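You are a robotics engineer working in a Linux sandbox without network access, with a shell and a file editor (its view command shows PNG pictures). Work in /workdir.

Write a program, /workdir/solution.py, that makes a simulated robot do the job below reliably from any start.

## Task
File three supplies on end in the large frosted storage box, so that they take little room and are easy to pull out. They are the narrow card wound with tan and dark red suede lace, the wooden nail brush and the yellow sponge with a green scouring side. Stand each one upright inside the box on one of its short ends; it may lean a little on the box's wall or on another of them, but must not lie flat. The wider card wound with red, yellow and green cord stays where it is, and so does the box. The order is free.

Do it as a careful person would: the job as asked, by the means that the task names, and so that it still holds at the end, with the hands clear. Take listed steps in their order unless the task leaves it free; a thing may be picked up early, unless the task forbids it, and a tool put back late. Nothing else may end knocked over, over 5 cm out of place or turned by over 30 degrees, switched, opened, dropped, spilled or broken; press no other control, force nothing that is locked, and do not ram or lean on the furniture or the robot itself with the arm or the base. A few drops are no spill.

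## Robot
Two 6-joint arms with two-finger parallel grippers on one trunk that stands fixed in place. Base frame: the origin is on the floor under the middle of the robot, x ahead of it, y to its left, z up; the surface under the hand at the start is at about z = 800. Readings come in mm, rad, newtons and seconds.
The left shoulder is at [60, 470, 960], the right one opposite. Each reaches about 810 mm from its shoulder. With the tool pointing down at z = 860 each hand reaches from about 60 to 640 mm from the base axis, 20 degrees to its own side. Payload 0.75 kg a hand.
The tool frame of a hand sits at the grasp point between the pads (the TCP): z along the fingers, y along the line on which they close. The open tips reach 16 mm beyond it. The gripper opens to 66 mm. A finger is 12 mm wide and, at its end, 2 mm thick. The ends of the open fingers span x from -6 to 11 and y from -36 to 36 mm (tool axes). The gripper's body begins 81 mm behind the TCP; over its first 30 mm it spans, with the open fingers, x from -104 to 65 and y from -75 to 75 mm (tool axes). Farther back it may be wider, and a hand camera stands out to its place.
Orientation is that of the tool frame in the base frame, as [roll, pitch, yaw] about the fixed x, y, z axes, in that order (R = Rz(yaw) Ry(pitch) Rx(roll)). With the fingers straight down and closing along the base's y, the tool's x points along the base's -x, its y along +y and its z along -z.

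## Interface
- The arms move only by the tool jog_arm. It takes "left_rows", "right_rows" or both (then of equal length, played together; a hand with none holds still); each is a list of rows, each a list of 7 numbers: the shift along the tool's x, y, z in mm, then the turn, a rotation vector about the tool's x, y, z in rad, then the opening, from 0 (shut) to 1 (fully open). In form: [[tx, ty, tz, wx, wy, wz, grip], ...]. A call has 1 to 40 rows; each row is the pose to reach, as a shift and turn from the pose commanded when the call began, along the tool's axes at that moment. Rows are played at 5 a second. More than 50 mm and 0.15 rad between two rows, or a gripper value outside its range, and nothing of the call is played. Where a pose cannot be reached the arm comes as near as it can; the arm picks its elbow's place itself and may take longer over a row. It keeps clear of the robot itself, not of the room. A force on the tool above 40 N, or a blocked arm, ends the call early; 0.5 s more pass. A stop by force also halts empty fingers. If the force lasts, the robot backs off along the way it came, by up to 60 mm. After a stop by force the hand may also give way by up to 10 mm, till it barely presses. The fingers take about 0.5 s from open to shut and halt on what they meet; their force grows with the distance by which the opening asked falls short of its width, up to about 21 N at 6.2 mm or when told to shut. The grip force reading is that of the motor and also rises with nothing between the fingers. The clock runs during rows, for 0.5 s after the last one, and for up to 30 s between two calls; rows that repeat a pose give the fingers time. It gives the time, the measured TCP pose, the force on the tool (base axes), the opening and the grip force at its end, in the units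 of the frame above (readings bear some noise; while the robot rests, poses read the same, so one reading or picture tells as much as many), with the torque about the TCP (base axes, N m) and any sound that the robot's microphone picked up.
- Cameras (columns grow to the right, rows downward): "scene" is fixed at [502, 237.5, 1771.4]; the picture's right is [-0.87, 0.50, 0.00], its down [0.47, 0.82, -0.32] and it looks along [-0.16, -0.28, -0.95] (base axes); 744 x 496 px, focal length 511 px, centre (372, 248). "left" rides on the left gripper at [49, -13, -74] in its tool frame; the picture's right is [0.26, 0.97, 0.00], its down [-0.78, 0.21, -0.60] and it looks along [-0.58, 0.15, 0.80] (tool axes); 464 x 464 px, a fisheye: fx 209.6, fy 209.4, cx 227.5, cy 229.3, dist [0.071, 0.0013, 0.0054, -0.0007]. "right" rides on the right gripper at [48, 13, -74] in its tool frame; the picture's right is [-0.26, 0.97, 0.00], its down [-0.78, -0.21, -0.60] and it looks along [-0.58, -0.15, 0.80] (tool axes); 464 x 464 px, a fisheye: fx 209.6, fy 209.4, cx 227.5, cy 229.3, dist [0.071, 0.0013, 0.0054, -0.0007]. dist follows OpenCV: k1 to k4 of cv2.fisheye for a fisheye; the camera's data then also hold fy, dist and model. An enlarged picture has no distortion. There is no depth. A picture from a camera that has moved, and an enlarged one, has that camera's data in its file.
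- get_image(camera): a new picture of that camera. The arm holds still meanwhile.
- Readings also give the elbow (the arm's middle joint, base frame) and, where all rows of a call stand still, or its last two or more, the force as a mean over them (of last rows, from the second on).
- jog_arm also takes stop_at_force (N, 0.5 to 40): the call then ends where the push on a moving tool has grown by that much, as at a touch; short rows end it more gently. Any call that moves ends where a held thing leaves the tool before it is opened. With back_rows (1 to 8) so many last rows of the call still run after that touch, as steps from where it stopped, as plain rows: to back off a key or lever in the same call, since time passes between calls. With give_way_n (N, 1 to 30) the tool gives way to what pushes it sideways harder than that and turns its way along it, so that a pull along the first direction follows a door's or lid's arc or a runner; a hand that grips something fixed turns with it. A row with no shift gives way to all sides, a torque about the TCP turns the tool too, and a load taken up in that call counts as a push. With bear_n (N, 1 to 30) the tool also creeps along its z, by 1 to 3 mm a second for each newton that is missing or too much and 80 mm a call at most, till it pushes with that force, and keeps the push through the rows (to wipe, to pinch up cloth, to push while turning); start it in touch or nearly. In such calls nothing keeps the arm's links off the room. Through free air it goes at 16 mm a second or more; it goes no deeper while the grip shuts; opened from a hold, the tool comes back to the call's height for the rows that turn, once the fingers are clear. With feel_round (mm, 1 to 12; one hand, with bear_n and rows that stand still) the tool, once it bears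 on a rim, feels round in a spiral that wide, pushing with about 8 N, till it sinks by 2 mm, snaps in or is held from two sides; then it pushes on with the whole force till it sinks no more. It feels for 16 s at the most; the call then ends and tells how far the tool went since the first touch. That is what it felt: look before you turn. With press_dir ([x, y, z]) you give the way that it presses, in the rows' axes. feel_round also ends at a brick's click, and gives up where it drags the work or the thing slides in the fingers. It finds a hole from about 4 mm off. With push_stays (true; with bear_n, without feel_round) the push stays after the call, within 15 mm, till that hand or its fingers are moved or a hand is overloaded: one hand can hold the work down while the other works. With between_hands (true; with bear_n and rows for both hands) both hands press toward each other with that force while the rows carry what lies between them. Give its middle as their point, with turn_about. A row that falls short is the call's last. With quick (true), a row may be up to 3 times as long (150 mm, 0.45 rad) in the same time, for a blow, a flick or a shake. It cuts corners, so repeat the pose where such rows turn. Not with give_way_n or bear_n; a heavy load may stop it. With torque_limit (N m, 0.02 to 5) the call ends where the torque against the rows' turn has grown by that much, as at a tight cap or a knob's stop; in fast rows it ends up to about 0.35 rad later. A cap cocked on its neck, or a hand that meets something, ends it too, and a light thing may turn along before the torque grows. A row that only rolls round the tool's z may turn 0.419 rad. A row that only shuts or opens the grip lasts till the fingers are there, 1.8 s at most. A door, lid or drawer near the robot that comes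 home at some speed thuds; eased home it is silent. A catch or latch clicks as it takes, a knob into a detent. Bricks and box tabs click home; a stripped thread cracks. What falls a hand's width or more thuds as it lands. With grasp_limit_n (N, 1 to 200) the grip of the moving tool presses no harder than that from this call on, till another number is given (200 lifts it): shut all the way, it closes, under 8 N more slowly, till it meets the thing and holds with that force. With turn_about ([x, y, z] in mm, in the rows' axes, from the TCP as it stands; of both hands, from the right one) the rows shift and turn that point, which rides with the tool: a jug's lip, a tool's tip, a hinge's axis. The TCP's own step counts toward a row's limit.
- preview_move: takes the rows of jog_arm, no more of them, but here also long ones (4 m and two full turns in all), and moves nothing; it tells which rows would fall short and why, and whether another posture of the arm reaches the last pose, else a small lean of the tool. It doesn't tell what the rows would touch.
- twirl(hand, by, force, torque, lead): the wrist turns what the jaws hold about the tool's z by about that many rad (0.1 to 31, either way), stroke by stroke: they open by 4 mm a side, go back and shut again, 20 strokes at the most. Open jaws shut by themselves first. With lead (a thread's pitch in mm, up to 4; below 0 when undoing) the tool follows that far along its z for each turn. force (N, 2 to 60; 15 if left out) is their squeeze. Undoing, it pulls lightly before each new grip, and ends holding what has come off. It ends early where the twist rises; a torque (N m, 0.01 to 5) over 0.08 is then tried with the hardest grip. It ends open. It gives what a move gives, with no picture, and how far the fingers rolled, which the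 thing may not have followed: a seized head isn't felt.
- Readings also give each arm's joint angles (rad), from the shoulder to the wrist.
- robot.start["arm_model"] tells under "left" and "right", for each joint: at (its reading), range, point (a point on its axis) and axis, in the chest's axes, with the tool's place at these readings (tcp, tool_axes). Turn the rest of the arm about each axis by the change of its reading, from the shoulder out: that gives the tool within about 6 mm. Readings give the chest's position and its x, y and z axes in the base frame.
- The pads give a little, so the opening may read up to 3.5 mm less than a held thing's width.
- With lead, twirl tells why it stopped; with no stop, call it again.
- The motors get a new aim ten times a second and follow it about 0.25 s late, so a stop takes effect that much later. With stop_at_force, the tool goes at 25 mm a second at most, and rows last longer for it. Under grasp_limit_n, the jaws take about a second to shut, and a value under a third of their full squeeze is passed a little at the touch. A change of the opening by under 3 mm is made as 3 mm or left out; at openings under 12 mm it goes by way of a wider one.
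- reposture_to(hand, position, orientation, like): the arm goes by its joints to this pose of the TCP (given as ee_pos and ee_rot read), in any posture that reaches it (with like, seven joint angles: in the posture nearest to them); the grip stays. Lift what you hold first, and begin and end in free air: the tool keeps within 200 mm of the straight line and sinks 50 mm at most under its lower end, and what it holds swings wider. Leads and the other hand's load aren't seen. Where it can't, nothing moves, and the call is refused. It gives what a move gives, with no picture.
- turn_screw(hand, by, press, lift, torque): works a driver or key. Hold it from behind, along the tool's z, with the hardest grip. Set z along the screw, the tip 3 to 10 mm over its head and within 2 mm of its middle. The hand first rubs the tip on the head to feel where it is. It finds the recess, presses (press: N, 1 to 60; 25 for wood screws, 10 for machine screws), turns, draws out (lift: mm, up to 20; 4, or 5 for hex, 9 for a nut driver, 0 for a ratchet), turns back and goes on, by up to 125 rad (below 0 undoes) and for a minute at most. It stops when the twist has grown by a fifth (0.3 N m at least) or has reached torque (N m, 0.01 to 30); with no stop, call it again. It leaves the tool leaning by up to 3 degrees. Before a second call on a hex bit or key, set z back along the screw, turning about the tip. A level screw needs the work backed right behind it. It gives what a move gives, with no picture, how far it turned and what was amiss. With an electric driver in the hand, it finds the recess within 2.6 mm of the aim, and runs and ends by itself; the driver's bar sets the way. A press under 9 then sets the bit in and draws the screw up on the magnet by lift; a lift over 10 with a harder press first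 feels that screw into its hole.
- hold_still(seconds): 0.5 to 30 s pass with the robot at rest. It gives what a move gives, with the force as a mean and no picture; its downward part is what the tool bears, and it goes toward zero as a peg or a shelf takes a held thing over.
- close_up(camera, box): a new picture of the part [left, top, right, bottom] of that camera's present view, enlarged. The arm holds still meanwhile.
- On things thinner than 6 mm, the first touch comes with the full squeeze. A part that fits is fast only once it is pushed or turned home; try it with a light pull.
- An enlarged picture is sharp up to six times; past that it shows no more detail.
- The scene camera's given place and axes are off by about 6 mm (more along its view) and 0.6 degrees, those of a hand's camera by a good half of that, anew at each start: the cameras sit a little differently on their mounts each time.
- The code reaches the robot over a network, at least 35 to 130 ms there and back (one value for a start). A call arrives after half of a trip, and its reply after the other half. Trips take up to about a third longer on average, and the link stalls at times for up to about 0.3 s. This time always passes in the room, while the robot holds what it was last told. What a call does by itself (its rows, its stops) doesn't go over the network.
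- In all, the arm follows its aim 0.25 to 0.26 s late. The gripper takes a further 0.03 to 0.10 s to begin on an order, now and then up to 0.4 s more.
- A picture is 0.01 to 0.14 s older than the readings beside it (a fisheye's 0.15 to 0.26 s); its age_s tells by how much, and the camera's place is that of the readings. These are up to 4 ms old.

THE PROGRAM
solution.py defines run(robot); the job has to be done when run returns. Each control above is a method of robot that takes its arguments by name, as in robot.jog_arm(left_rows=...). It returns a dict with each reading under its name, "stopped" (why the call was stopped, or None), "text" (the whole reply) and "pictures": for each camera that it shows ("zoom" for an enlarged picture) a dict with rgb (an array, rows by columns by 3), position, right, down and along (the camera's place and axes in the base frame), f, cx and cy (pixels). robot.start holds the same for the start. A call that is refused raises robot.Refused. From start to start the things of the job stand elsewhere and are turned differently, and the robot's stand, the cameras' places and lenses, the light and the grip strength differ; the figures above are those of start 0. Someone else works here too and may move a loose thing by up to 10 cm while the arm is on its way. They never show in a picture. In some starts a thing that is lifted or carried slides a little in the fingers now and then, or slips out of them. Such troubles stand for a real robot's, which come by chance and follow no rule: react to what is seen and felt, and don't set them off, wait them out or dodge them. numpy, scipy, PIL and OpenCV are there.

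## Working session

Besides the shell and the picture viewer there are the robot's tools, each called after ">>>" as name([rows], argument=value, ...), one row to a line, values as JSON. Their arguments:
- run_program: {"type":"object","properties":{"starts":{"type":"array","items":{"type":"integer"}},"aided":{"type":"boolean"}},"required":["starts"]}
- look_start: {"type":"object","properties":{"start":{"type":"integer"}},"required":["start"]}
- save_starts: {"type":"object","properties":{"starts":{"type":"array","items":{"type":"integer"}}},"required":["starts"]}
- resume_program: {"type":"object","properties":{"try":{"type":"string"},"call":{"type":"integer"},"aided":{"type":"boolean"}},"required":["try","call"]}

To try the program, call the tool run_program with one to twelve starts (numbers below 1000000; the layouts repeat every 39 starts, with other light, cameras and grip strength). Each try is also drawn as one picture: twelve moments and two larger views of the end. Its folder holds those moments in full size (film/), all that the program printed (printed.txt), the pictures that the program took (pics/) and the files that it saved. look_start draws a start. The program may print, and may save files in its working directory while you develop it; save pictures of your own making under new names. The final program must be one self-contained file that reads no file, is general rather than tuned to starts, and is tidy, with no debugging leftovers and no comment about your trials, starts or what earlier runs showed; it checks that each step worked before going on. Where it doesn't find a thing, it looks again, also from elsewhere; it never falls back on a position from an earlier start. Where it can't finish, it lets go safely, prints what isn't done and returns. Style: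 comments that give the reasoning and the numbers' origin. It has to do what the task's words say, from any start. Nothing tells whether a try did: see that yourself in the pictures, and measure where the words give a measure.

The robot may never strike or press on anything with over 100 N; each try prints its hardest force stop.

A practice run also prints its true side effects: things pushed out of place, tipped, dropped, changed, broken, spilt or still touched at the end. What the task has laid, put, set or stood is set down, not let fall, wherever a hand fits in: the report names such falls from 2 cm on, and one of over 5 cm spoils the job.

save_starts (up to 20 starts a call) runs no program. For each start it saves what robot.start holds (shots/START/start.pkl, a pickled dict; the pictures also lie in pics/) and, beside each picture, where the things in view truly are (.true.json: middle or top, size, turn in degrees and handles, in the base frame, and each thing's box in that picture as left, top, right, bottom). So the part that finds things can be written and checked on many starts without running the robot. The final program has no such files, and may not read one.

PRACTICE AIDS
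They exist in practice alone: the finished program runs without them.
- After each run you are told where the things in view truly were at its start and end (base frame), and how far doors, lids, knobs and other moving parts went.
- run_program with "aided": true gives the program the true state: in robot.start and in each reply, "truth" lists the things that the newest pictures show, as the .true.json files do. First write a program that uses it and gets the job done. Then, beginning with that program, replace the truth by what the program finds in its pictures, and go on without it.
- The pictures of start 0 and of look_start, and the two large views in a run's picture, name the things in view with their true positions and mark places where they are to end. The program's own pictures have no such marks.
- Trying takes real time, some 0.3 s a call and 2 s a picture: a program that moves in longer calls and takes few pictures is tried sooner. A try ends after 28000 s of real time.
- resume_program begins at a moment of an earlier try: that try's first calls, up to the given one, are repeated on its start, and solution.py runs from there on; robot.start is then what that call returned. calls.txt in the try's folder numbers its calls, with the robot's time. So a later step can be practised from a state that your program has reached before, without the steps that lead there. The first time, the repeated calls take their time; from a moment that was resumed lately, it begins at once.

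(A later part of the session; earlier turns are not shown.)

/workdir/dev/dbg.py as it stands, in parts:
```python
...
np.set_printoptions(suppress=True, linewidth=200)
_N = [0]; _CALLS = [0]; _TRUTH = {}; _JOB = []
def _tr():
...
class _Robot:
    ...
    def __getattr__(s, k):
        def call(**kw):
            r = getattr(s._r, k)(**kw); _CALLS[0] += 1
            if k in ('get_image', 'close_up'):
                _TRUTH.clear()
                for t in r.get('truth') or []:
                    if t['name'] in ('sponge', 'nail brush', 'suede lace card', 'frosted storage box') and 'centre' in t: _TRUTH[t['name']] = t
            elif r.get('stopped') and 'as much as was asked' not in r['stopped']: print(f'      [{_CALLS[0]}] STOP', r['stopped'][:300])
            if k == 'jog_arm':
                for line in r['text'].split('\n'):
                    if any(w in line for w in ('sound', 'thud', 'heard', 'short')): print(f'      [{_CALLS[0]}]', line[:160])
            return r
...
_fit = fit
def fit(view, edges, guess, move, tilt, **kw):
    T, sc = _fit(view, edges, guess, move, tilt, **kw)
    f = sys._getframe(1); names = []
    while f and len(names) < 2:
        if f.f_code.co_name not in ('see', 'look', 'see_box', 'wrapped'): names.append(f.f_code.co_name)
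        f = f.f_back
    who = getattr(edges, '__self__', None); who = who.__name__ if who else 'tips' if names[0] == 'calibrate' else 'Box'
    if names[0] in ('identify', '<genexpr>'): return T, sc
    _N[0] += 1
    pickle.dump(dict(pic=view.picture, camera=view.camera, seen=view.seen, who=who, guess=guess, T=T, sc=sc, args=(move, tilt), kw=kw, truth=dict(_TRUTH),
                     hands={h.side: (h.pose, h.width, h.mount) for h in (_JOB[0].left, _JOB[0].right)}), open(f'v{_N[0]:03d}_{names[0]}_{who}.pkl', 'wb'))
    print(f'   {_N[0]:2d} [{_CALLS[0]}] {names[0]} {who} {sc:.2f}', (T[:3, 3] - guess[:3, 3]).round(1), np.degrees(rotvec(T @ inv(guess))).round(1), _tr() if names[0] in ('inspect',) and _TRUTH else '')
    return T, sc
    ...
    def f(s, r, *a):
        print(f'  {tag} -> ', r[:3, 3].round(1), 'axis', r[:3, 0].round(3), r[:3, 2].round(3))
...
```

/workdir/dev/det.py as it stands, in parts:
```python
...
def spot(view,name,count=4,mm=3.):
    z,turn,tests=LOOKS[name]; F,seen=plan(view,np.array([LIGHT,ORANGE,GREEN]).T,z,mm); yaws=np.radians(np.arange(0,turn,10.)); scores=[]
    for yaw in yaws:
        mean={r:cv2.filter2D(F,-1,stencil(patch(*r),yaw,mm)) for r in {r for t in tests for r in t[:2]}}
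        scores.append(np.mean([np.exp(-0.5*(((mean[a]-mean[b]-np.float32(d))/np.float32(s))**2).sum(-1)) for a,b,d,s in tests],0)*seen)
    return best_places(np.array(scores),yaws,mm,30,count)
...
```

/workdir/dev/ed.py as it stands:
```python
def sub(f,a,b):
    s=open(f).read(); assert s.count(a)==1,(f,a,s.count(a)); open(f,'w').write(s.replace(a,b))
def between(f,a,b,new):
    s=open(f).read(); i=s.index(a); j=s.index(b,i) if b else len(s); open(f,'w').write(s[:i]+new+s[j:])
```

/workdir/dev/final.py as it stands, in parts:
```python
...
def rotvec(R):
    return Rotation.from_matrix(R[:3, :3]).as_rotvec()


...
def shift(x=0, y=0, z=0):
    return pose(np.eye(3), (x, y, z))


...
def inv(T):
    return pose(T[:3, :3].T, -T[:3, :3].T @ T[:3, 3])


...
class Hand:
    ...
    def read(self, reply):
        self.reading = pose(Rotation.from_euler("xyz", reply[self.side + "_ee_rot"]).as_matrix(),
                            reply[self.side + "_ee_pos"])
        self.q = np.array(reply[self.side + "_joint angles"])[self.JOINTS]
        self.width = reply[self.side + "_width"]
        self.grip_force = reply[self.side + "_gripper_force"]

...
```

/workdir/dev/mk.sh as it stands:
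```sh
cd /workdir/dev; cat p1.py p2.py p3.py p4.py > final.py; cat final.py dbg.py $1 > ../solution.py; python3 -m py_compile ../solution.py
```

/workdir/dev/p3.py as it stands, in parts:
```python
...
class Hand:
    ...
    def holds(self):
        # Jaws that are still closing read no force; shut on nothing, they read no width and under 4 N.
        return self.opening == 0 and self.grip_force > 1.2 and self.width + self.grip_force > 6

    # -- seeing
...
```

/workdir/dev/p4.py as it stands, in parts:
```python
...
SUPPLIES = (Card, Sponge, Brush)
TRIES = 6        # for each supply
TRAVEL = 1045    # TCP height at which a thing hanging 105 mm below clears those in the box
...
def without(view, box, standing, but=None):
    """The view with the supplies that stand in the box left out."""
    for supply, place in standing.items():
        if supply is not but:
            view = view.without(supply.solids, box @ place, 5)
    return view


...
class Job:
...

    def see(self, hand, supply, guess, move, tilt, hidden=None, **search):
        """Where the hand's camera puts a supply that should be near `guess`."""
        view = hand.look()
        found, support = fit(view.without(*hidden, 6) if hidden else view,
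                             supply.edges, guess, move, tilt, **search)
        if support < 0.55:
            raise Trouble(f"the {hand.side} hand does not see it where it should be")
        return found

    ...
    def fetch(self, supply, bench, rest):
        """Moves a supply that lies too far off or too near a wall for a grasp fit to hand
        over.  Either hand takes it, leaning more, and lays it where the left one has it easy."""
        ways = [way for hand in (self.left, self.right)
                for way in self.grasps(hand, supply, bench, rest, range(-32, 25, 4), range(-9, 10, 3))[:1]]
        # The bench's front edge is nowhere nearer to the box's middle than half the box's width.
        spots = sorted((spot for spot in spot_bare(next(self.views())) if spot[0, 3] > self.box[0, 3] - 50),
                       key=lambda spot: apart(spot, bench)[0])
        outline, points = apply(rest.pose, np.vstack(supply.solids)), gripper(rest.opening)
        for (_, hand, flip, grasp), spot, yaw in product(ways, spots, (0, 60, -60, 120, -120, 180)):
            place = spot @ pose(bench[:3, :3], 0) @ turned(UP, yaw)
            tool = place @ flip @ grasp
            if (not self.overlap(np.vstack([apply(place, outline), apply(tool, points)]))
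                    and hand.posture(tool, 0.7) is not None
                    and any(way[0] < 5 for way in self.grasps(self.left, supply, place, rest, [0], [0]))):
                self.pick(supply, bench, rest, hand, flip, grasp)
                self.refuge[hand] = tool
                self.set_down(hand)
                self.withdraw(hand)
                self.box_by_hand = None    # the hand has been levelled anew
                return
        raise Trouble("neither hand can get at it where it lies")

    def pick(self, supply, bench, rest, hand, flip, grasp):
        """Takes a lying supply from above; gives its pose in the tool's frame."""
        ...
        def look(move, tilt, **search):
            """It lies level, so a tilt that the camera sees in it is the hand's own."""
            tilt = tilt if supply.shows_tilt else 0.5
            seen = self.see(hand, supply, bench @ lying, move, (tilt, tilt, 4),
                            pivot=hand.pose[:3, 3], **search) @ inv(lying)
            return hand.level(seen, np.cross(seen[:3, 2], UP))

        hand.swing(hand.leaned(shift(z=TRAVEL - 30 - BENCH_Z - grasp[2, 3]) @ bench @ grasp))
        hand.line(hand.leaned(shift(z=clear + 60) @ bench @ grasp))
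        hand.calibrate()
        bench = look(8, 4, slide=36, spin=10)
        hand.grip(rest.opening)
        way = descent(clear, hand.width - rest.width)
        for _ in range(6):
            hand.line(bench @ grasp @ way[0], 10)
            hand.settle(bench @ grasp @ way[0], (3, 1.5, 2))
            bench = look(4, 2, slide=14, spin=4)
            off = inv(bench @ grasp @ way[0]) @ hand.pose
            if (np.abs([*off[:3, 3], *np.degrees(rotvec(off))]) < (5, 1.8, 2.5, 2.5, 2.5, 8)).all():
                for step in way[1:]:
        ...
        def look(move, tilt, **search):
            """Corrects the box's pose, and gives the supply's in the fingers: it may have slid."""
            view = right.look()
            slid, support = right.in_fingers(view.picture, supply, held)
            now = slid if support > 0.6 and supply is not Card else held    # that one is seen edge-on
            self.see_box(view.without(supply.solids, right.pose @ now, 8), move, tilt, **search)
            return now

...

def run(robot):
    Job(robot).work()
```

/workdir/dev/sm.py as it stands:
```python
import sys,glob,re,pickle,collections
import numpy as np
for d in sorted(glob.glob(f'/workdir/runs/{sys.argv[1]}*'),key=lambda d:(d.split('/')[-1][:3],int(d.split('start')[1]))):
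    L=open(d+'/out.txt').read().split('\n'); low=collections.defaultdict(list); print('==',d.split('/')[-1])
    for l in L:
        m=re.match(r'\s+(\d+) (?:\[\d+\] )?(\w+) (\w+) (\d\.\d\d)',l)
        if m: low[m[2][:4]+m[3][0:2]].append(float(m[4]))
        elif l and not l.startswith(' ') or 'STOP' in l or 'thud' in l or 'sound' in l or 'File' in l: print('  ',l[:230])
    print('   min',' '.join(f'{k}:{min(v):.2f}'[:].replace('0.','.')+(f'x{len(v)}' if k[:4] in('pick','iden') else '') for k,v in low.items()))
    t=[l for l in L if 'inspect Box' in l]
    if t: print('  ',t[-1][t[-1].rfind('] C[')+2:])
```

```bash
cd /workdir; sed -i 's/elif l and not l.startswith(. .) or/elif l and not l.startswith(" ") and "stands in the box" not in l or/' dev/sm.py; python3 dev/sm.py 027 | grep -v "^   min"
```

```text
== 027_start19
   END ['Card', 'Sponge', 'Brush']
   C[384,-256,857] y-164 t79 N[309,-272,850] y107 t78 S[362,-202,851] top899 F[304,-133,852] y-73 t0
== 027_start20
         [24] STOP stopped in row 7 (left hand): the held thing left the tool; the commanded pose is now the measured one
   suede lace card: stopped in row 7 (left hand): the held thing left the tool; the commanded pose is now the measured one
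   nail brush: the left hand does not see it where it should be
   END ['Card', 'Sponge', 'Brush']
   C[525,-277,857] y-168 t79 N[445,-290,850] y102 t79 S[505,-224,851] top899 F[450,-150,852] y-78 t0
== 027_start21
   END ['Card', 'Sponge', 'Brush']
   C[361,-309,857] y161 t79 N[294,-280,850] y71 t77 S[382,-258,851] top899 F[370,-164,852] y-109 t0
== 027_start22
         [24] STOP stopped in row 4 (left hand): the held thing left the tool; the commanded pose is now the measured one
   suede lace card: stopped in row 4 (left hand): the held thing left the tool; the commanded pose is now the measured one
         [165] STOP stopped in row 6 (left hand): the held thing left the tool; the commanded pose is now the measured one
   nail brush: stopped in row 6 (left hand): the held thing left the tool; the commanded pose is now the measured one
   nail brush: it is not in the left fingers
         [209] STOP stopped in row 1 (left hand): the held thing left the tool; the commanded pose is now the measured one
   END ['Card', 'Sponge', 'Brush']
   C[391,-313,857] y170 t78 N[312,-293,850] y80 t77 S[391,-256,851] top899 F[368,-167,852] y-100 t0
== 027_start23
   END ['Card', 'Sponge', 'Brush']
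   C[399,-425,857] y177 t81 N[319,-414,850] y88 t78 S[396,-369,851] top899 F[360,-280,852] y88 t0
== 027_start25
         [138] STOP stopped in row 7 (left hand): the held thing left the tool; the commanded pose is now the measured one
   nail brush: stopped in row 7 (left hand): the held thing left the tool; the commanded pose is now the measured one
         [146] STOP stopped in row 2 (left hand): the force on the tool passed its limit at 50 N (the readings are from after the stop); the commanded pose is now the measured one
         [169] STOP stopped in row 6 (left hand): the held thing left the tool; the commanded pose is now the measured one
   nail brush: stopped in row 6 (left hand): the held thing left the tool; the commanded pose is now the measured one
         [176] STOP stopped in row 8 (left hand): the force on the tool passed its limit at 48 N (the readings are from after the stop); the commanded pose is now the measured one
   END ['Card', 'Sponge', 'Brush']
   C[461,-272,857] y-156 t80 N[385,-300,850] y114 t79 S[432,-226,851] top899 F[362,-162,852] y-65 t0
== 027_start26
   END ['Card', 'Sponge', 'Brush']
   C[375,-316,857] y-176 t80 N[296,-314,850] y94 t78 S[366,-259,851] top899 F[322,-177,852] y-86 t0
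== 027_start27
   nail brush: the left hand does not see it where it should be
         [159] STOP stopped in row 6 (left hand): the held thing left the tool; the commanded pose is now the measured one
   nail brush: stopped in row 6 (left hand): the held thing left the tool; the commanded pose is now the measured one
         [192] STOP stopped in row 5 (left hand): the held thing left the tool; the commanded pose is now the measured one
   nail brush: stopped in row 5 (left hand): the held thing left the tool; the commanded pose is now the measured one
         [233] STOP stopped in row 7 (left hand): the held thing left the tool; the commanded pose is now the measured one
   nail brush: stopped in row 7 (left hand): the held thing left the tool; the commanded pose is now the measured one
   END ['Card', 'Sponge', 'Brush']
   C[413,-316,857] y173 t79 N[335,-299,851] y-106 t81 S[415,-256,851] top899 F[387,-170,852] y-97 t0
== 027_start28
   END ['Card', 'Sponge', 'Brush']
   C[384,-433,857] y175 t79 N[307,-421,850] y85 t79 S[384,-378,851] top899 F[353,-289,852] y-95 t0
== 027_start29
   END ['Card', 'Sponge', 'Brush']
   C[339,-384,857] y162 t80 N[264,-353,850] y73 t78 S[347,-333,851] top899 F[338,-235,852] y72 t0
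== 027_start31
   suede lace card: the left hand does not see it where it should be
   suede lace card: the left hand does not see it where it should be
   nail brush: the left hand does not see it where it should be
   nail brush: the left hand does not see it where it should be
   nail brush: the left hand does not see it where it should be
   nail brush: the left hand does not see it where it should be
   nail brush: the left hand does not see it where it should be
   nail brush: the left hand does not see it where it should be
   nail brush: NOT DONE
   END ['Sponge', 'Card']
   C[396,-280,857] y-172 t78 N[289,381,817] y-138 t0 S[381,-225,851] top899 F[336,-146,852] y96 t0
== 027_start34
   nail brush: the left hand does not see it where it should be
   END ['Card', 'Sponge', 'Brush']
   C[358,-336,857] y164 t79 N[288,-310,850] y-106 t79 S[375,-281,851] top899 F[360,-190,852] y-106 t0
```

```bash
cd /workdir; cut -c1-150 runs/027_start31/out.txt | grep -v settle | head -60
```

```text
    1 [2] calibrate tips 0.96 [-4.6  2.3 -1.9] [ 0.  -0.  -0.1] 
    2 [6] calibrate tips 0.93 [ 2.2  1.8 -1.4] [ 0.1  0.  -0.1] 
    3 [8] find_box Box 0.81 [-2.   0.6  2.8] [-0.3  0.8 -1.2] 
    4 [10] locate_box Box 0.62 [14.5 17.   0.8] [ 1.9  1.8 -3.6] 
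    5 identify Card 0.79 rest 0 [276. 115. 800.] 67
    6 [16] pick Card 0.25 [  8.7 -11.4  -4. ] [-3.8 -3.1  1.4] 
suede lace card: the left hand does not see it where it should be
    7 [29] find_box Box 0.82 [-2.   0.6  2.8] [-0.3  0.8  1.3] 
    8 [31] locate_box Box 0.62 [18.8  8.  -0.7] [0.  0.1 0. ] 
    9 identify Card 0.77 rest 0 [276. 115. 800.] 67
   10 [37] pick Card 0.25 [ 6.7 -9.9 -2.3] [-4.2 -2.9 -0.9] 
suede lace card: the left hand does not see it where it should be
   11 [50] find_box Box 0.81 [-2.1  0.6  2.8] [-0.3  0.9 -1.2] 
   12 [52] locate_box Box 0.59 [19.   8.6 -1.3] [ 0.1 -0.  -0.1] 
   13 identify Sponge 1.00 rest 0 [412. 250. 793.] 134
   14 [58] pick Sponge 0.89 [20.5 25.3  0.1] [ 2.5  3.4 -0.5] 
   15 [62] pick Sponge 0.99 [0.9 0.3 1.2] [ 1. -2.  0.] 
   16 [65] pick Sponge 0.99 [ 0.8  0.4 -1.1] [ 0.6 -1.5  0.2] 
      [66] down [-1.2  0.8 -2.5]
      [67] down [ 0.2 -0.8  1. ]
      [68] down [-1.  -1.9 -0.4]
      [69] down [0.3 0.3 0.4]
      [70] left shut 56.8 2.6
   17 [72] lhld Sponge 0.90 [ 1.8  0.1 -1. ] [ 3.1  1.  -3.5]
  picked ->  [13.5  0.1  4. ] axis [ 0.998 -0.06  -0.008] [-0.006  0.033 -0.999]
   18 [76] lhld Sponge 0.90 [-0.1  0.1  0.1] [ 0.3  0.4 -1.2]
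   19 [79] hand_over Sponge 0.76 [ 3.2 -7.2  9.9] [ 1.4 -1.   3.7] 
   20 [81] hand_over Sponge 0.73 [-0.2 -0.5  1.8] [-0.5  0.3 -0.1] 
      [85] right shut 25.7 3.5
   21 [88] hand_over Sponge 1.00 [-3.4 -0.7  1.4] [-0.2  0.6 -0.1] 
  handed ->  [ 2.9  0.  33.6] axis [-0.004  0.    -1.   ] [-0.  1.  0.]
   22 [92] rhld Sponge 0.86 [-5.  -1.5  4.3] [ 0.9  1.6 -0.4]
   23 [92] stand Box 0.77 [0.7 0.4 0.2] [ 0.2 -0.3  0.1] 
   24 [95] rhld Sponge 0.87 [-0.4  0.5  0.8] [-0.1  0.2  0.5]
   25 [95] stand Box 0.51 [1.5 1.3 0.9] [-0.2 -0.2 -0.5] 
      lower [3.2, 3.4, 3.0, 2.7, 2.7, 1.8, 2.5] [ 0.3  1.4 -3.7] C[295,128,812] y-26 t0 N[289,381,817] y-138 t0 S[383,-227,849] top895 F[336,-146,852]
   26 [111] inspect Box 0.68 [-3.3 -2.7 -0.3] [-0.4  0.9  0.5] C[295,128,812] y-26 t0 N[289,381,817] y-138 t0 S[381,-225,851] top899 F[336,-146,852] y
   27 [111] inspect Sponge 0.86 [-2.  -0.6 -0.1] [-2.1 -0.7  0.2] 
   28 identify Brush 0.88 rest 0 [272. 366. 803.] 41
   29 [118] pick Brush 0.44 [ -4.    9.7 -14.8] [0.2 0.1 0. ] 
nail brush: the left hand does not see it where it should be
   30 [131] find_box Box 0.82 [-2.1  0.5  2.7] [-0.3  0.8 -1.2] 
   31 [133] locate_box Box 0.59 [18.8  9.1 -1.1] [-0.9 -0.1  0.1] 
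   32 identify Brush 0.87 rest 0 [272. 366. 804.] 41
   33 [139] pick Brush 0.45 [ -3.5  11.  -17. ] [ 0.2  0.1 -0.8] 
nail brush: the left hand does not see it where it should be
   34 [152] find_box Box 0.83 [-2.1  0.5  2.6] [-0.3  0.8 -1.2] 
   35 [154] locate_box Box 0.59 [18.7 12.5 -0.5] [-0.3 -0.1  0. ] 
   36 identify Card 0.77 rest 0 [276. 115. 800.] 67
   37 [160] pick Card 0.73 [25.  21.3 -5.5] [ 1.3 -2.7 -0.4] 
   38 [164] pick Card 0.74 [2.1 1.7 3.3] [-1.2  3.7 -1.5] 
   39 [167] pick Card 0.75 [-1.1 -0.   0.7] [-0.1  1.2 -0.4] 
      [168] down [-0.7  0.5  0.4]
      [169] left shut 59.4 11.7
   40 [171] lhld Card 0.77 [-0.5  0.4 -0.7] [-0. -2.  0.]
  picked ->  [19.3  0.4  7.1] axis [ 1.    -0.001 -0.027] [-0.027  0.011 -1.   ]
   41 [175] lhld Card 0.75 [-0.1  0.3  0.3] [-0.1 -0.1 -0.3]
      [179] right shut 0.7 20.2
   42 [182] hand_over Card 0.79 [-0.8  2.1 -1.7] [-1.5  0.5  1. ] 
  handed ->  [ 2.7  0.  50.6] axis [-0.02  0.   -1.  ] [0. 1. 0.]
```

```bash
cd /workdir; cut -c1-170 runs/027_start25/out.txt | sed -n '56,105p'; sed -n 136,150p runs/027_start25/calls.txt
```

```text
   31 [122] inspect Box 0.78 [-0.  -2.5 -1. ] [-0.5  0.  -0.5] C[461,-272,857] y-156 t80 N[274,278,817] y72 t0 S[432,-226,851] top899 F[362,-162,852] y-65 t0
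   32 [122] inspect Card 0.96 [-0.1 -0.1 -0.8] [ 0.4  0.6 -0.4] 
   33 [122] inspect Sponge 0.90 [ 0.  -2.3  0.6] [-0.4 -0.1 -1.9] 
   34 identify Brush 0.89 rest 0 [278. 282. 792.] 72
   35 [129] pick Brush 0.81 [-0.1  4.  -9. ] [ 0.1 -0.2  0.1] 
      settle 1 [-1.  -0.5 -1.5]
   36 [133] pick Brush 0.77 [-2.3 -2.9  6.2] [ 0.6 -0.6 -1.5] 
      settle 0 [-0.8  0.8  0.1]
   37 [135] pick Brush 0.82 [ 1.1 -0.  -0.4] [ 0.6 -0.5  0.2] 
      [136] down [ 1.6 -0.1  1.6]
      [137] left shut 35.5 13.2
      [138] STOP stopped in row 7 (left hand): the held thing left the tool; the commanded pose is now the measured one
nail brush: stopped in row 7 (left hand): the held thing left the tool; the commanded pose is now the measured one
      [139] left shut 0.0 24.5
      [146] STOP stopped in row 2 (left hand): the force on the tool passed its limit at 50 N (the readings are from after the stop); the commanded pose is now the measur
   38 [153] find_box Box 0.73 [ 0.6 -1.8  2. ] [-0.2 -0.3 -0. ] 
   39 [155] locate_box Box 0.73 [-4.2 -2.8 -2.5] [-0.1  0.   0. ] 
   40 identify Brush 0.86 rest 0 [277. 285. 806.] 66
   41 [161] pick Brush 0.77 [ -2.2   9.5 -10. ] [ 0.2  0.1 -0.5] 
      settle 0 [-2.  -0.6  1.9]
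   42 [164] pick Brush 0.79 [-1.8 -1.1  6.9] [ 0.4 -0.5 -2.4] 
      settle 0 [-0.2  1.2 -0.5]
   43 [166] pick Brush 0.78 [ 0.7 -0.3 -0.4] [-0.  -0.2  0.5] 
      [167] down [ 1.  -1.   1.5]
      [168] left shut 35.1 13.2
      [169] STOP stopped in row 6 (left hand): the held thing left the tool; the commanded pose is now the measured one
nail brush: stopped in row 6 (left hand): the held thing left the tool; the commanded pose is now the measured one
      [170] left shut 0.0 25.0
      [176] STOP stopped in row 8 (left hand): the force on the tool passed its limit at 48 N (the readings are from after the stop); the commanded pose is now the measur
   44 [183] find_box Box 0.73 [ 0.6 -1.8  2. ] [-0.2 -0.3 -0. ] 
   45 [185] locate_box Box 0.72 [-3.9 -1.8 -2.8] [ 0.1  0.  -0.1] 
   46 identify Brush 0.87 rest 0 [277. 287. 806.] 65
   47 [191] pick Brush 0.76 [ -3.1   8.6 -10.3] [ 0.1  0.1 -0.5] 
      settle 0 [-1.3  1.1 -1. ]
   48 [194] pick Brush 0.80 [-0.7 -0.8  7.6] [ 0.2 -0.2 -2.1] 
      settle 0 [-0.9  0.2  0.3]
   49 [196] pick Brush 0.80 [ 0.4 -0.3 -0.5] [ 0.1 -0.2  0.2] 
      [197] down [ 1.3 -0.8 -0.1]
      [198] left shut 35.5 12.4
   50 [200] lhld Brush 0.70 [ 0.4  0.3 -2.2] [ 0.5  1.3 -0.7]
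  picked ->  [14.1  0.3 10.9] axis [ 1.    -0.014 -0.02 ] [-0.02   0.015 -1.   ]
      settle 1 [-2.3 -0.4  1.6]
   51 [204] lhld Brush 0.91 [-1.5  0.1 -0. ] [-0.3  2.3 -0.2]
      settle 3 [-0.8  0.   0.5]
      [211] right shut 35.5 12.2
   52 [214] hand_over Brush 1.00 [-1.7 -2.   4.5] [ 0.8 -1.   0.3] 
  handed ->  [-1.3  0.  34.8] axis [-0.021 -0.    -1.   ] [ 1.    -0.    -0.021]
   53 [218] rhld Brush 0.97 [-4.3 -0.3  0.6] [ -0.2 -11.3  -0. ]
   54 [218] stand Box 0.78 [-2.9 -4.7 -2.1] [-2.2 -0.1  0.1] 
   55 [221] rhld Brush 0.96 [ 0.3  0.  -0.8] [ 0.2 -0.2 -0.5]
136 253.3 s jog_arm
137 255.7 s jog_arm
138 259.1 s jog_arm
139 260.5 s jog_arm
140 261.9 s jog_arm
141 263.2 s jog_arm
142 265.0 s jog_arm
143 266.6 s jog_arm
144 267.8 s jog_arm
145 270.6 s jog_arm
146 271.4 s jog_arm
147 273.0 s jog_arm
148 274.8 s jog_arm
149 276.4 s jog_arm
150 278.0 s jog_arm
```

```bash
cd /workdir/dev; python3 - <<'EOF'
from ed import *
sub('dbg.py', """print(f'      [{_CALLS[0]}] STOP', r['stopped'][:300])
""", """print(f'      [{_CALLS[0]}] STOP', r['stopped'][:90], '<'.join(f.name for f in traceback.extract_stack()[::-1][2:9] if f.name not in ('wrapped', 'send', 'follow')))
            if r.get('stopped') and 'force' in r['stopped']:
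                side = 'left' if 'left_rows' in kw else 'right'
                print('        rows', np.round(kw[side + '_rows'][:9], 2).tolist(), 'before', _LAST[side + '_ee_pos'], _LAST[side + '_joint angles'], _LAST[side + '_force'], 'after', r[side + '_ee_pos'], r[side + '_joint angles'], r[side + '_force'])
            if k == 'jog_arm': _LAST.update(r)
""")
sub('dbg.py', "_JOB = []", "_JOB = []; _LAST = {}")
sub('p4.py', """    def see(self, hand, supply, guess, move, tilt, hidden=None, **search):
        \"\"\"Where the hand's camera puts a supply that should be near `guess`.\"\"\"
        view = hand.look()
        found, support = fit(view.without(*hidden, 6) if hidden else view,
                             supply.edges, guess, move, tilt, **search)
""", """    def see(self, hand, supply, guess, move, tilt, hidden=None, around=(0,), **search):
        \"\"\"Where the hand's camera puts a supply that should be near `guess`, or that far `around` it in x and y.\"\"\"
        view = hand.look().without(*hidden, 6) if hidden else hand.look()
        found, support = max((fit(view, supply.edges, shift(x, y) @ guess, move, tilt, **search)
                              for x, y in product(around, around)), key=lambda entry: entry[1])
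""")
sub('p4.py', "        bench = look(8, 4, slide=36, spin=10)\n", "        bench = look(8, 4, around=(-30, 0, 30), slide=26, spin=10)    # the scene camera errs by up to 30 mm\n")
sub('p4.py', """                self.pick(supply, bench, rest, hand, flip, grasp)
                self.refuge[hand] = tool
""", """                self.pick(supply, bench, rest, hand, flip, grasp)
                # The hand found it that far from where the scene camera put it, and so it is with the spot.
                self.refuge[hand] = shift(*(self.refuge[hand] - bench @ flip @ grasp)[:3, 3]) @ tool
""")
sub('dbg.py', "    if names[0] in ('identify', '<genexpr>'): return T, sc\n", "    if names[0] in ('identify', '<genexpr>'): return T, sc\n")
open('dbg.py').read()
sub('dbg.py', "def run(robot):", """_see = Job.see
def see(s, hand, supply, guess, move, tilt, hidden=None, around=(0,), **search):
    global fit
    keep, got = fit, []
    def spy(view, edges, g, *a, **k):
        r = _fit(view, edges, g, *a, **k); got.append((r[1], r[0], view)); return r
    fit = spy
    try: return _see(s, hand, supply, guess, move, tilt, hidden, around, **search)
    finally:
        fit = keep; sc, T, view = max(got, key=lambda e: e[0]); _N[0] += 1
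        name = 'hand_over' if hidden else 'pick'
        pickle.dump(dict(pic=view.picture, camera=view.camera, seen=view.seen, who=supply.__name__, guess=guess, T=T, sc=sc, args=(move, tilt), kw=search, truth=dict(_TRUTH),
                     hands={h.side: (h.pose, h.width, h.mount) for h in (s.left, s.right)}), open(f'v{_N[0]:03d}_{name}_{supply.__name__}.pkl', 'wb'))
        print(f'   {_N[0]:2d} [{_CALLS[0]}] {name} {supply.__name__} {sc:.2f}', (T[:3, 3] - guess[:3, 3]).round(1), np.degrees(rotvec(T @ inv(guess))).round(1), sorted(round(g[0], 2) for g in got) if len(got) > 1 else '')
Job.see = see
def run(robot):""")
EOF
sh mk.sh; cut -c1-170 ../runs/027_start22/out.txt | sed -n '/165\] STOP/,/209\] STOP/p' | grep -v settle
```

```text
      [165] STOP stopped in row 6 (left hand): the held thing left the tool; the commanded pose is now the measured one
nail brush: stopped in row 6 (left hand): the held thing left the tool; the commanded pose is now the measured one
      [166] left shut 0.0 17.4
      lower [3.4, 3.1, 3.3, 3.6, 2.3] [ 0.9 -0.5  0.7] C[391,-313,857] y170 t78 N[320,294,818] y-26 t90 S[391,-256,851] top899
   43 [188] find_box Box 0.89 [1.  3.  6.8] [-0.   0.2 -0.2] 
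   44 [190] locate_box Box 0.75 [2.2 2.5 0.1] [-0.   0.1  0.1] 
   45 identify Brush 0.00 rest 0 [189. -61. 801.] 90
   46 identify Brush 0.15 rest 0 [190. 619. 800.] 116
   47 identify Brush 0.44 rest 0 [326. 309. 799.] 154
   48 identify Brush 0.91 rest 2 [319. 295. 802.] 153
   49 [199] pick Brush 0.83 [ 1.4 -2.4  8.3] [-0.5  0.2  0.1] 
   50 [202] pick Brush 0.87 [ 0.4  1.3 -7.8] [-0.3  0.1  0.8] 
   51 [204] pick Brush 0.87 [ 0.2 -1.   1.9] [-0.2 -0.1 -0.1] 
      [205] down [ 0.2 -0.3  0.1]
      [206] left shut 33.6 12.4
   52 [208] lhld Brush 0.46 [ 4.2 -1.  11.9] [ 2.6 -3.3 -3.2]
nail brush: it is not in the left fingers
      [209] STOP stopped in row 1 (left hand): the held thing left the tool; the commanded pose is now the measured one
```

>>> run_program(starts=[25,31], aided=true)

```text
start 25: the program ran to its end; ended at 317 s after 169 calls; force stops 0; side effects: none; picture: runs/028_start25/film.png
truly, at the start (base frame, mm): suede lace card middle [415.0, 141.0, 812.0], turned 128.0 degrees; frosted storage box top [362.0, -162.0, 803.0], turned -65.0 degrees; nail brush middle [274.0, 278.0, 817.0], turned 72.0 degrees; sponge middle [416.0, 429.0, 816.0]; frosted storage box middle [362.0, -162.0, 852.0], turned -65.0 degrees; polishing cloth middle [618.0, 110.0, 813.0], its own corners [[680.0, 95.0, 811.0], [662.0, 156.0, 815.0], [549.0, 143.0, 811.0], [571.0, 61.0, 811.0]], 46% lying open; rouge cloth middle [624.0, 115.0, 813.0], its own corners [[689.0, 102.0, 813.0], [670.0, 156.0, 813.0], [561.0, 127.0, 814.0], [575.0, 72.0, 813.0]], 100% lying open; clear cord bag middle [701.0, -2.0, 822.0]; leather cord card middle [730.0, 15.0, 817.0], turned -90.0 degrees; silver chain spool middle [731.0, 118.0, 829.0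], turned -90.0 degrees
truly, at the end (base frame, mm): suede lace card middle [457.0, -273.0, 857.0], turned -155.0 degrees; frosted storage box top [362.0, -162.0, 803.0], turned -65.0 degrees; nail brush middle [387.0, -300.0, 850.0], turned 116.0 degrees; sponge middle [434.0, -224.0, 851.0]; frosted storage box middle [362.0, -162.0, 852.0], turned -65.0 degrees; polishing cloth middle [618.0, 110.0, 813.0], its own corners [[680.0, 95.0, 811.0], [662.0, 156.0, 815.0], [549.0, 143.0, 811.0], [571.0, 61.0, 811.0]], 46% lying open; rouge cloth middle [624.0, 115.0, 813.0], its own corners [[689.0, 102.0, 813.0], [670.0, 156.0, 813.0], [561.0, 127.0, 814.0], [575.0, 72.0, 813.0]], 100% lying open; gold chain spool middle [724.0, 199.0, 834.0], turned -90.0 degrees; coil winder crank middle [703.0, -370.0, 903.0], turned to 0.0 degrees (shut 0.0, open 360.0); silver chain spool middle [731.0, 118.0, 829.0], turned -90.0 degrees; clear cord bag middle [701.0, -2.0, 822.0]; copper wire reel middle [734.0, -320.0, 848.0], turned to 0.0 degrees (shut 0.0, open 360.0)
truly, parts that move: spray bottle trigger turns from 0 (shut) to 20 (open) degrees: -0 at the start, -0 to -0 on the way, -0 at the end; coil winder crank turns from 0 (shut) to 360 (open) degrees: 0 at the start, 0 to 0 on the way, 0 at the end; copper wire reel turns from 0 (shut) to 360 (open) degrees: 0 at the start, 0 to 0 on the way, 0 at the end; punch case lid turns from 0 (shut) to 105 (open) degrees: -0 at the start, -0 to -0 on the way, -0 at the end; punch guide turns from 0 (shut) to 100 (open) degrees: -0 at the start, -0 to -0 on the way, -0 at the end; ultrasonic cleaner start key slides from 0 (shut) to 2 (open) mm: -0 at the start, -0 to -0 on the way, -0 at the end

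start 31: the program ran to its end; ended at 324 s after 173 calls; force stops 0; side effects: none; picture: runs/028_start31/film.png
truly, at the start (base frame, mm): suede lace card middle [295.0, 128.0, 812.0], turned -26.0 degrees; frosted storage box top [336.0, -146.0, 803.0], turned 96.0 degrees; nail brush middle [289.0, 381.0, 817.0], turned -138.0 degrees; sponge middle [433.0, 263.0, 816.0]; frosted storage box middle [336.0, -146.0, 852.0], turned 96.0 degrees; polishing cloth middle [618.0, 110.0, 813.0], its own corners [[680.0, 95.0, 811.0], [662.0, 156.0, 815.0], [549.0, 143.0, 811.0], [571.0, 61.0, 811.0]], 46% lying open; rouge cloth middle [624.0, 115.0, 813.0], its own corners [[689.0, 102.0, 813.0], [670.0, 156.0, 813.0], [561.0, 127.0, 814.0], [575.0, 72.0, 813.0]], 100% lying open
truly, at the end (base frame, mm): suede lace card middle [398.0, -282.0, 857.0], turned -173.0 degrees; frosted storage box top [336.0, -146.0, 803.0], turned 96.0 degrees; nail brush middle [315.0, -284.0, 850.0], turned -84.0 degrees; sponge middle [380.0, -227.0, 851.0]; frosted storage box middle [336.0, -146.0, 852.0], turned 96.0 degrees; polishing cloth middle [618.0, 110.0, 813.0], its own corners [[680.0, 95.0, 811.0], [662.0, 156.0, 815.0], [549.0, 143.0, 811.0], [571.0, 61.0, 811.0]], 46% lying open; rouge cloth middle [624.0, 115.0, 813.0], its own corners [[689.0, 102.0, 813.0], [670.0, 156.0, 813.0], [561.0, 127.0, 814.0], [575.0, 72.0, 813.0]], 100% lying open; gold chain spool middle [724.0, 199.0, 834.0], turned -90.0 degrees; silver chain spool middle [731.0, 118.0, 829.0], turned -90.0 degrees; clear cord bag middle [701.0, -2.0, 822.0]; coil winder crank middle [703.0, -370.0, 903.0], turned to 0.0 degrees (shut 0.0, open 360.0)
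truly, parts that move: spray bottle trigger turns from 0 (shut) to 20 (open) degrees: -0 at the start, -0 to -0 on the way, -0 at the end; coil winder crank turns from 0 (shut) to 360 (open) degrees: 0 at the start, 0 to 0 on the way, 0 at the end; copper wire reel turns from 0 (shut) to 360 (open) degrees: 0 at the start, 0 to 0 on the way, 0 at the end; punch case lid turns from 0 (shut) to 105 (open) degrees: -0 at the start, -0 to -0 on the way, -0 at the end
```

```bash
cd /workdir; grep -h " shut " runs/0{15,16,17,18,19,20,21,22,25,27,28}*/out.txt | awk '{ if ($4<6) print $2,$4,$5}' | sort | uniq -c | awk '{printf "%s %s %s | ", $2,$3,$4} END {print ""}'; grep -h -A2 "left the tool" runs/0{2[0-8],1[5-9]}*/out.txt | grep -h " shut " | head -20
```

```text
left 0.0 0.0 | left 0.0 0.1 | left 0.0 1.0 | left 0.0 1.6 | left 0.0 17.4 | left 0.0 17.9 | left 0.0 24.5 | left 0.0 25.0 | left 0.0 6.2 | right 0.4 33.0 | right 0.4 33.4 | right 0.5 32.6 | right 0.5 32.7 | right 0.5 32.8 | right 0.5 33.3 | right 0.5 33.4 | right 0.6 32.6 | right 0.6 32.7 | right 0.6 32.8 | right 0.6 33.0 | right 0.6 33.1 | right 0.6 33.2 | right 0.6 33.3 | right 0.7 20.2 | right 0.7 25.7 | right 0.7 26.3 | right 0.7 31.9 | right 0.7 32.2 | right 0.7 32.6 | right 0.7 33.0 | right 0.7 33.2 | right 0.8 20.6 | right 0.8 21.7 | right 0.8 24.4 | right 0.8 32.7 | right 0.8 32.8 | right 0.9 22.4 | right 1.0 12.3 | right 1.0 19.9 | right 1.1 12.2 | right 1.1 13.0 | right 1.3 10.4 | right 1.6 12.5 | 
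      [24] left shut 14.4 0.0
      [123] left shut 0.0 0.1
      [142] left shut 0.0 0.1
      [26] left shut 0.0 1.0
      [26] left shut 0.0 1.6
      [166] left shut 0.0 17.4
      [139] left shut 0.0 24.5
      [170] left shut 0.0 25.0
      [160] left shut 0.0 6.2
      [193] left shut 0.0 17.9
      [234] left shut 0.0 0.0grep: runs/019*/out.txt: No such file or directory
grep: runs/021*/out.txt: No such file or directory
```

```bash
cd /workdir/dev; python3 - <<'EOF'
from ed import *
sub('p3.py', """        # Jaws that are still closing read no force; shut on nothing, they read no width and under 4 N.
        return self.opening == 0 and self.grip_force > 1.2 and self.width + self.grip_force > 6
""", """        # Jaws that are still closing read no force.  Shut on nothing they
        # read 0.0 mm, and on the card, the thinnest thing, 0.4 mm or more.
        return self.opening == 0 and self.grip_force > 1.2 and self.width > 0.15
""")
sub('p4.py', "TRIES = 6        # for each supply", "TRIES = 10       # for each supply")
EOF
sh mk.sh
```

```text
(no output)
```

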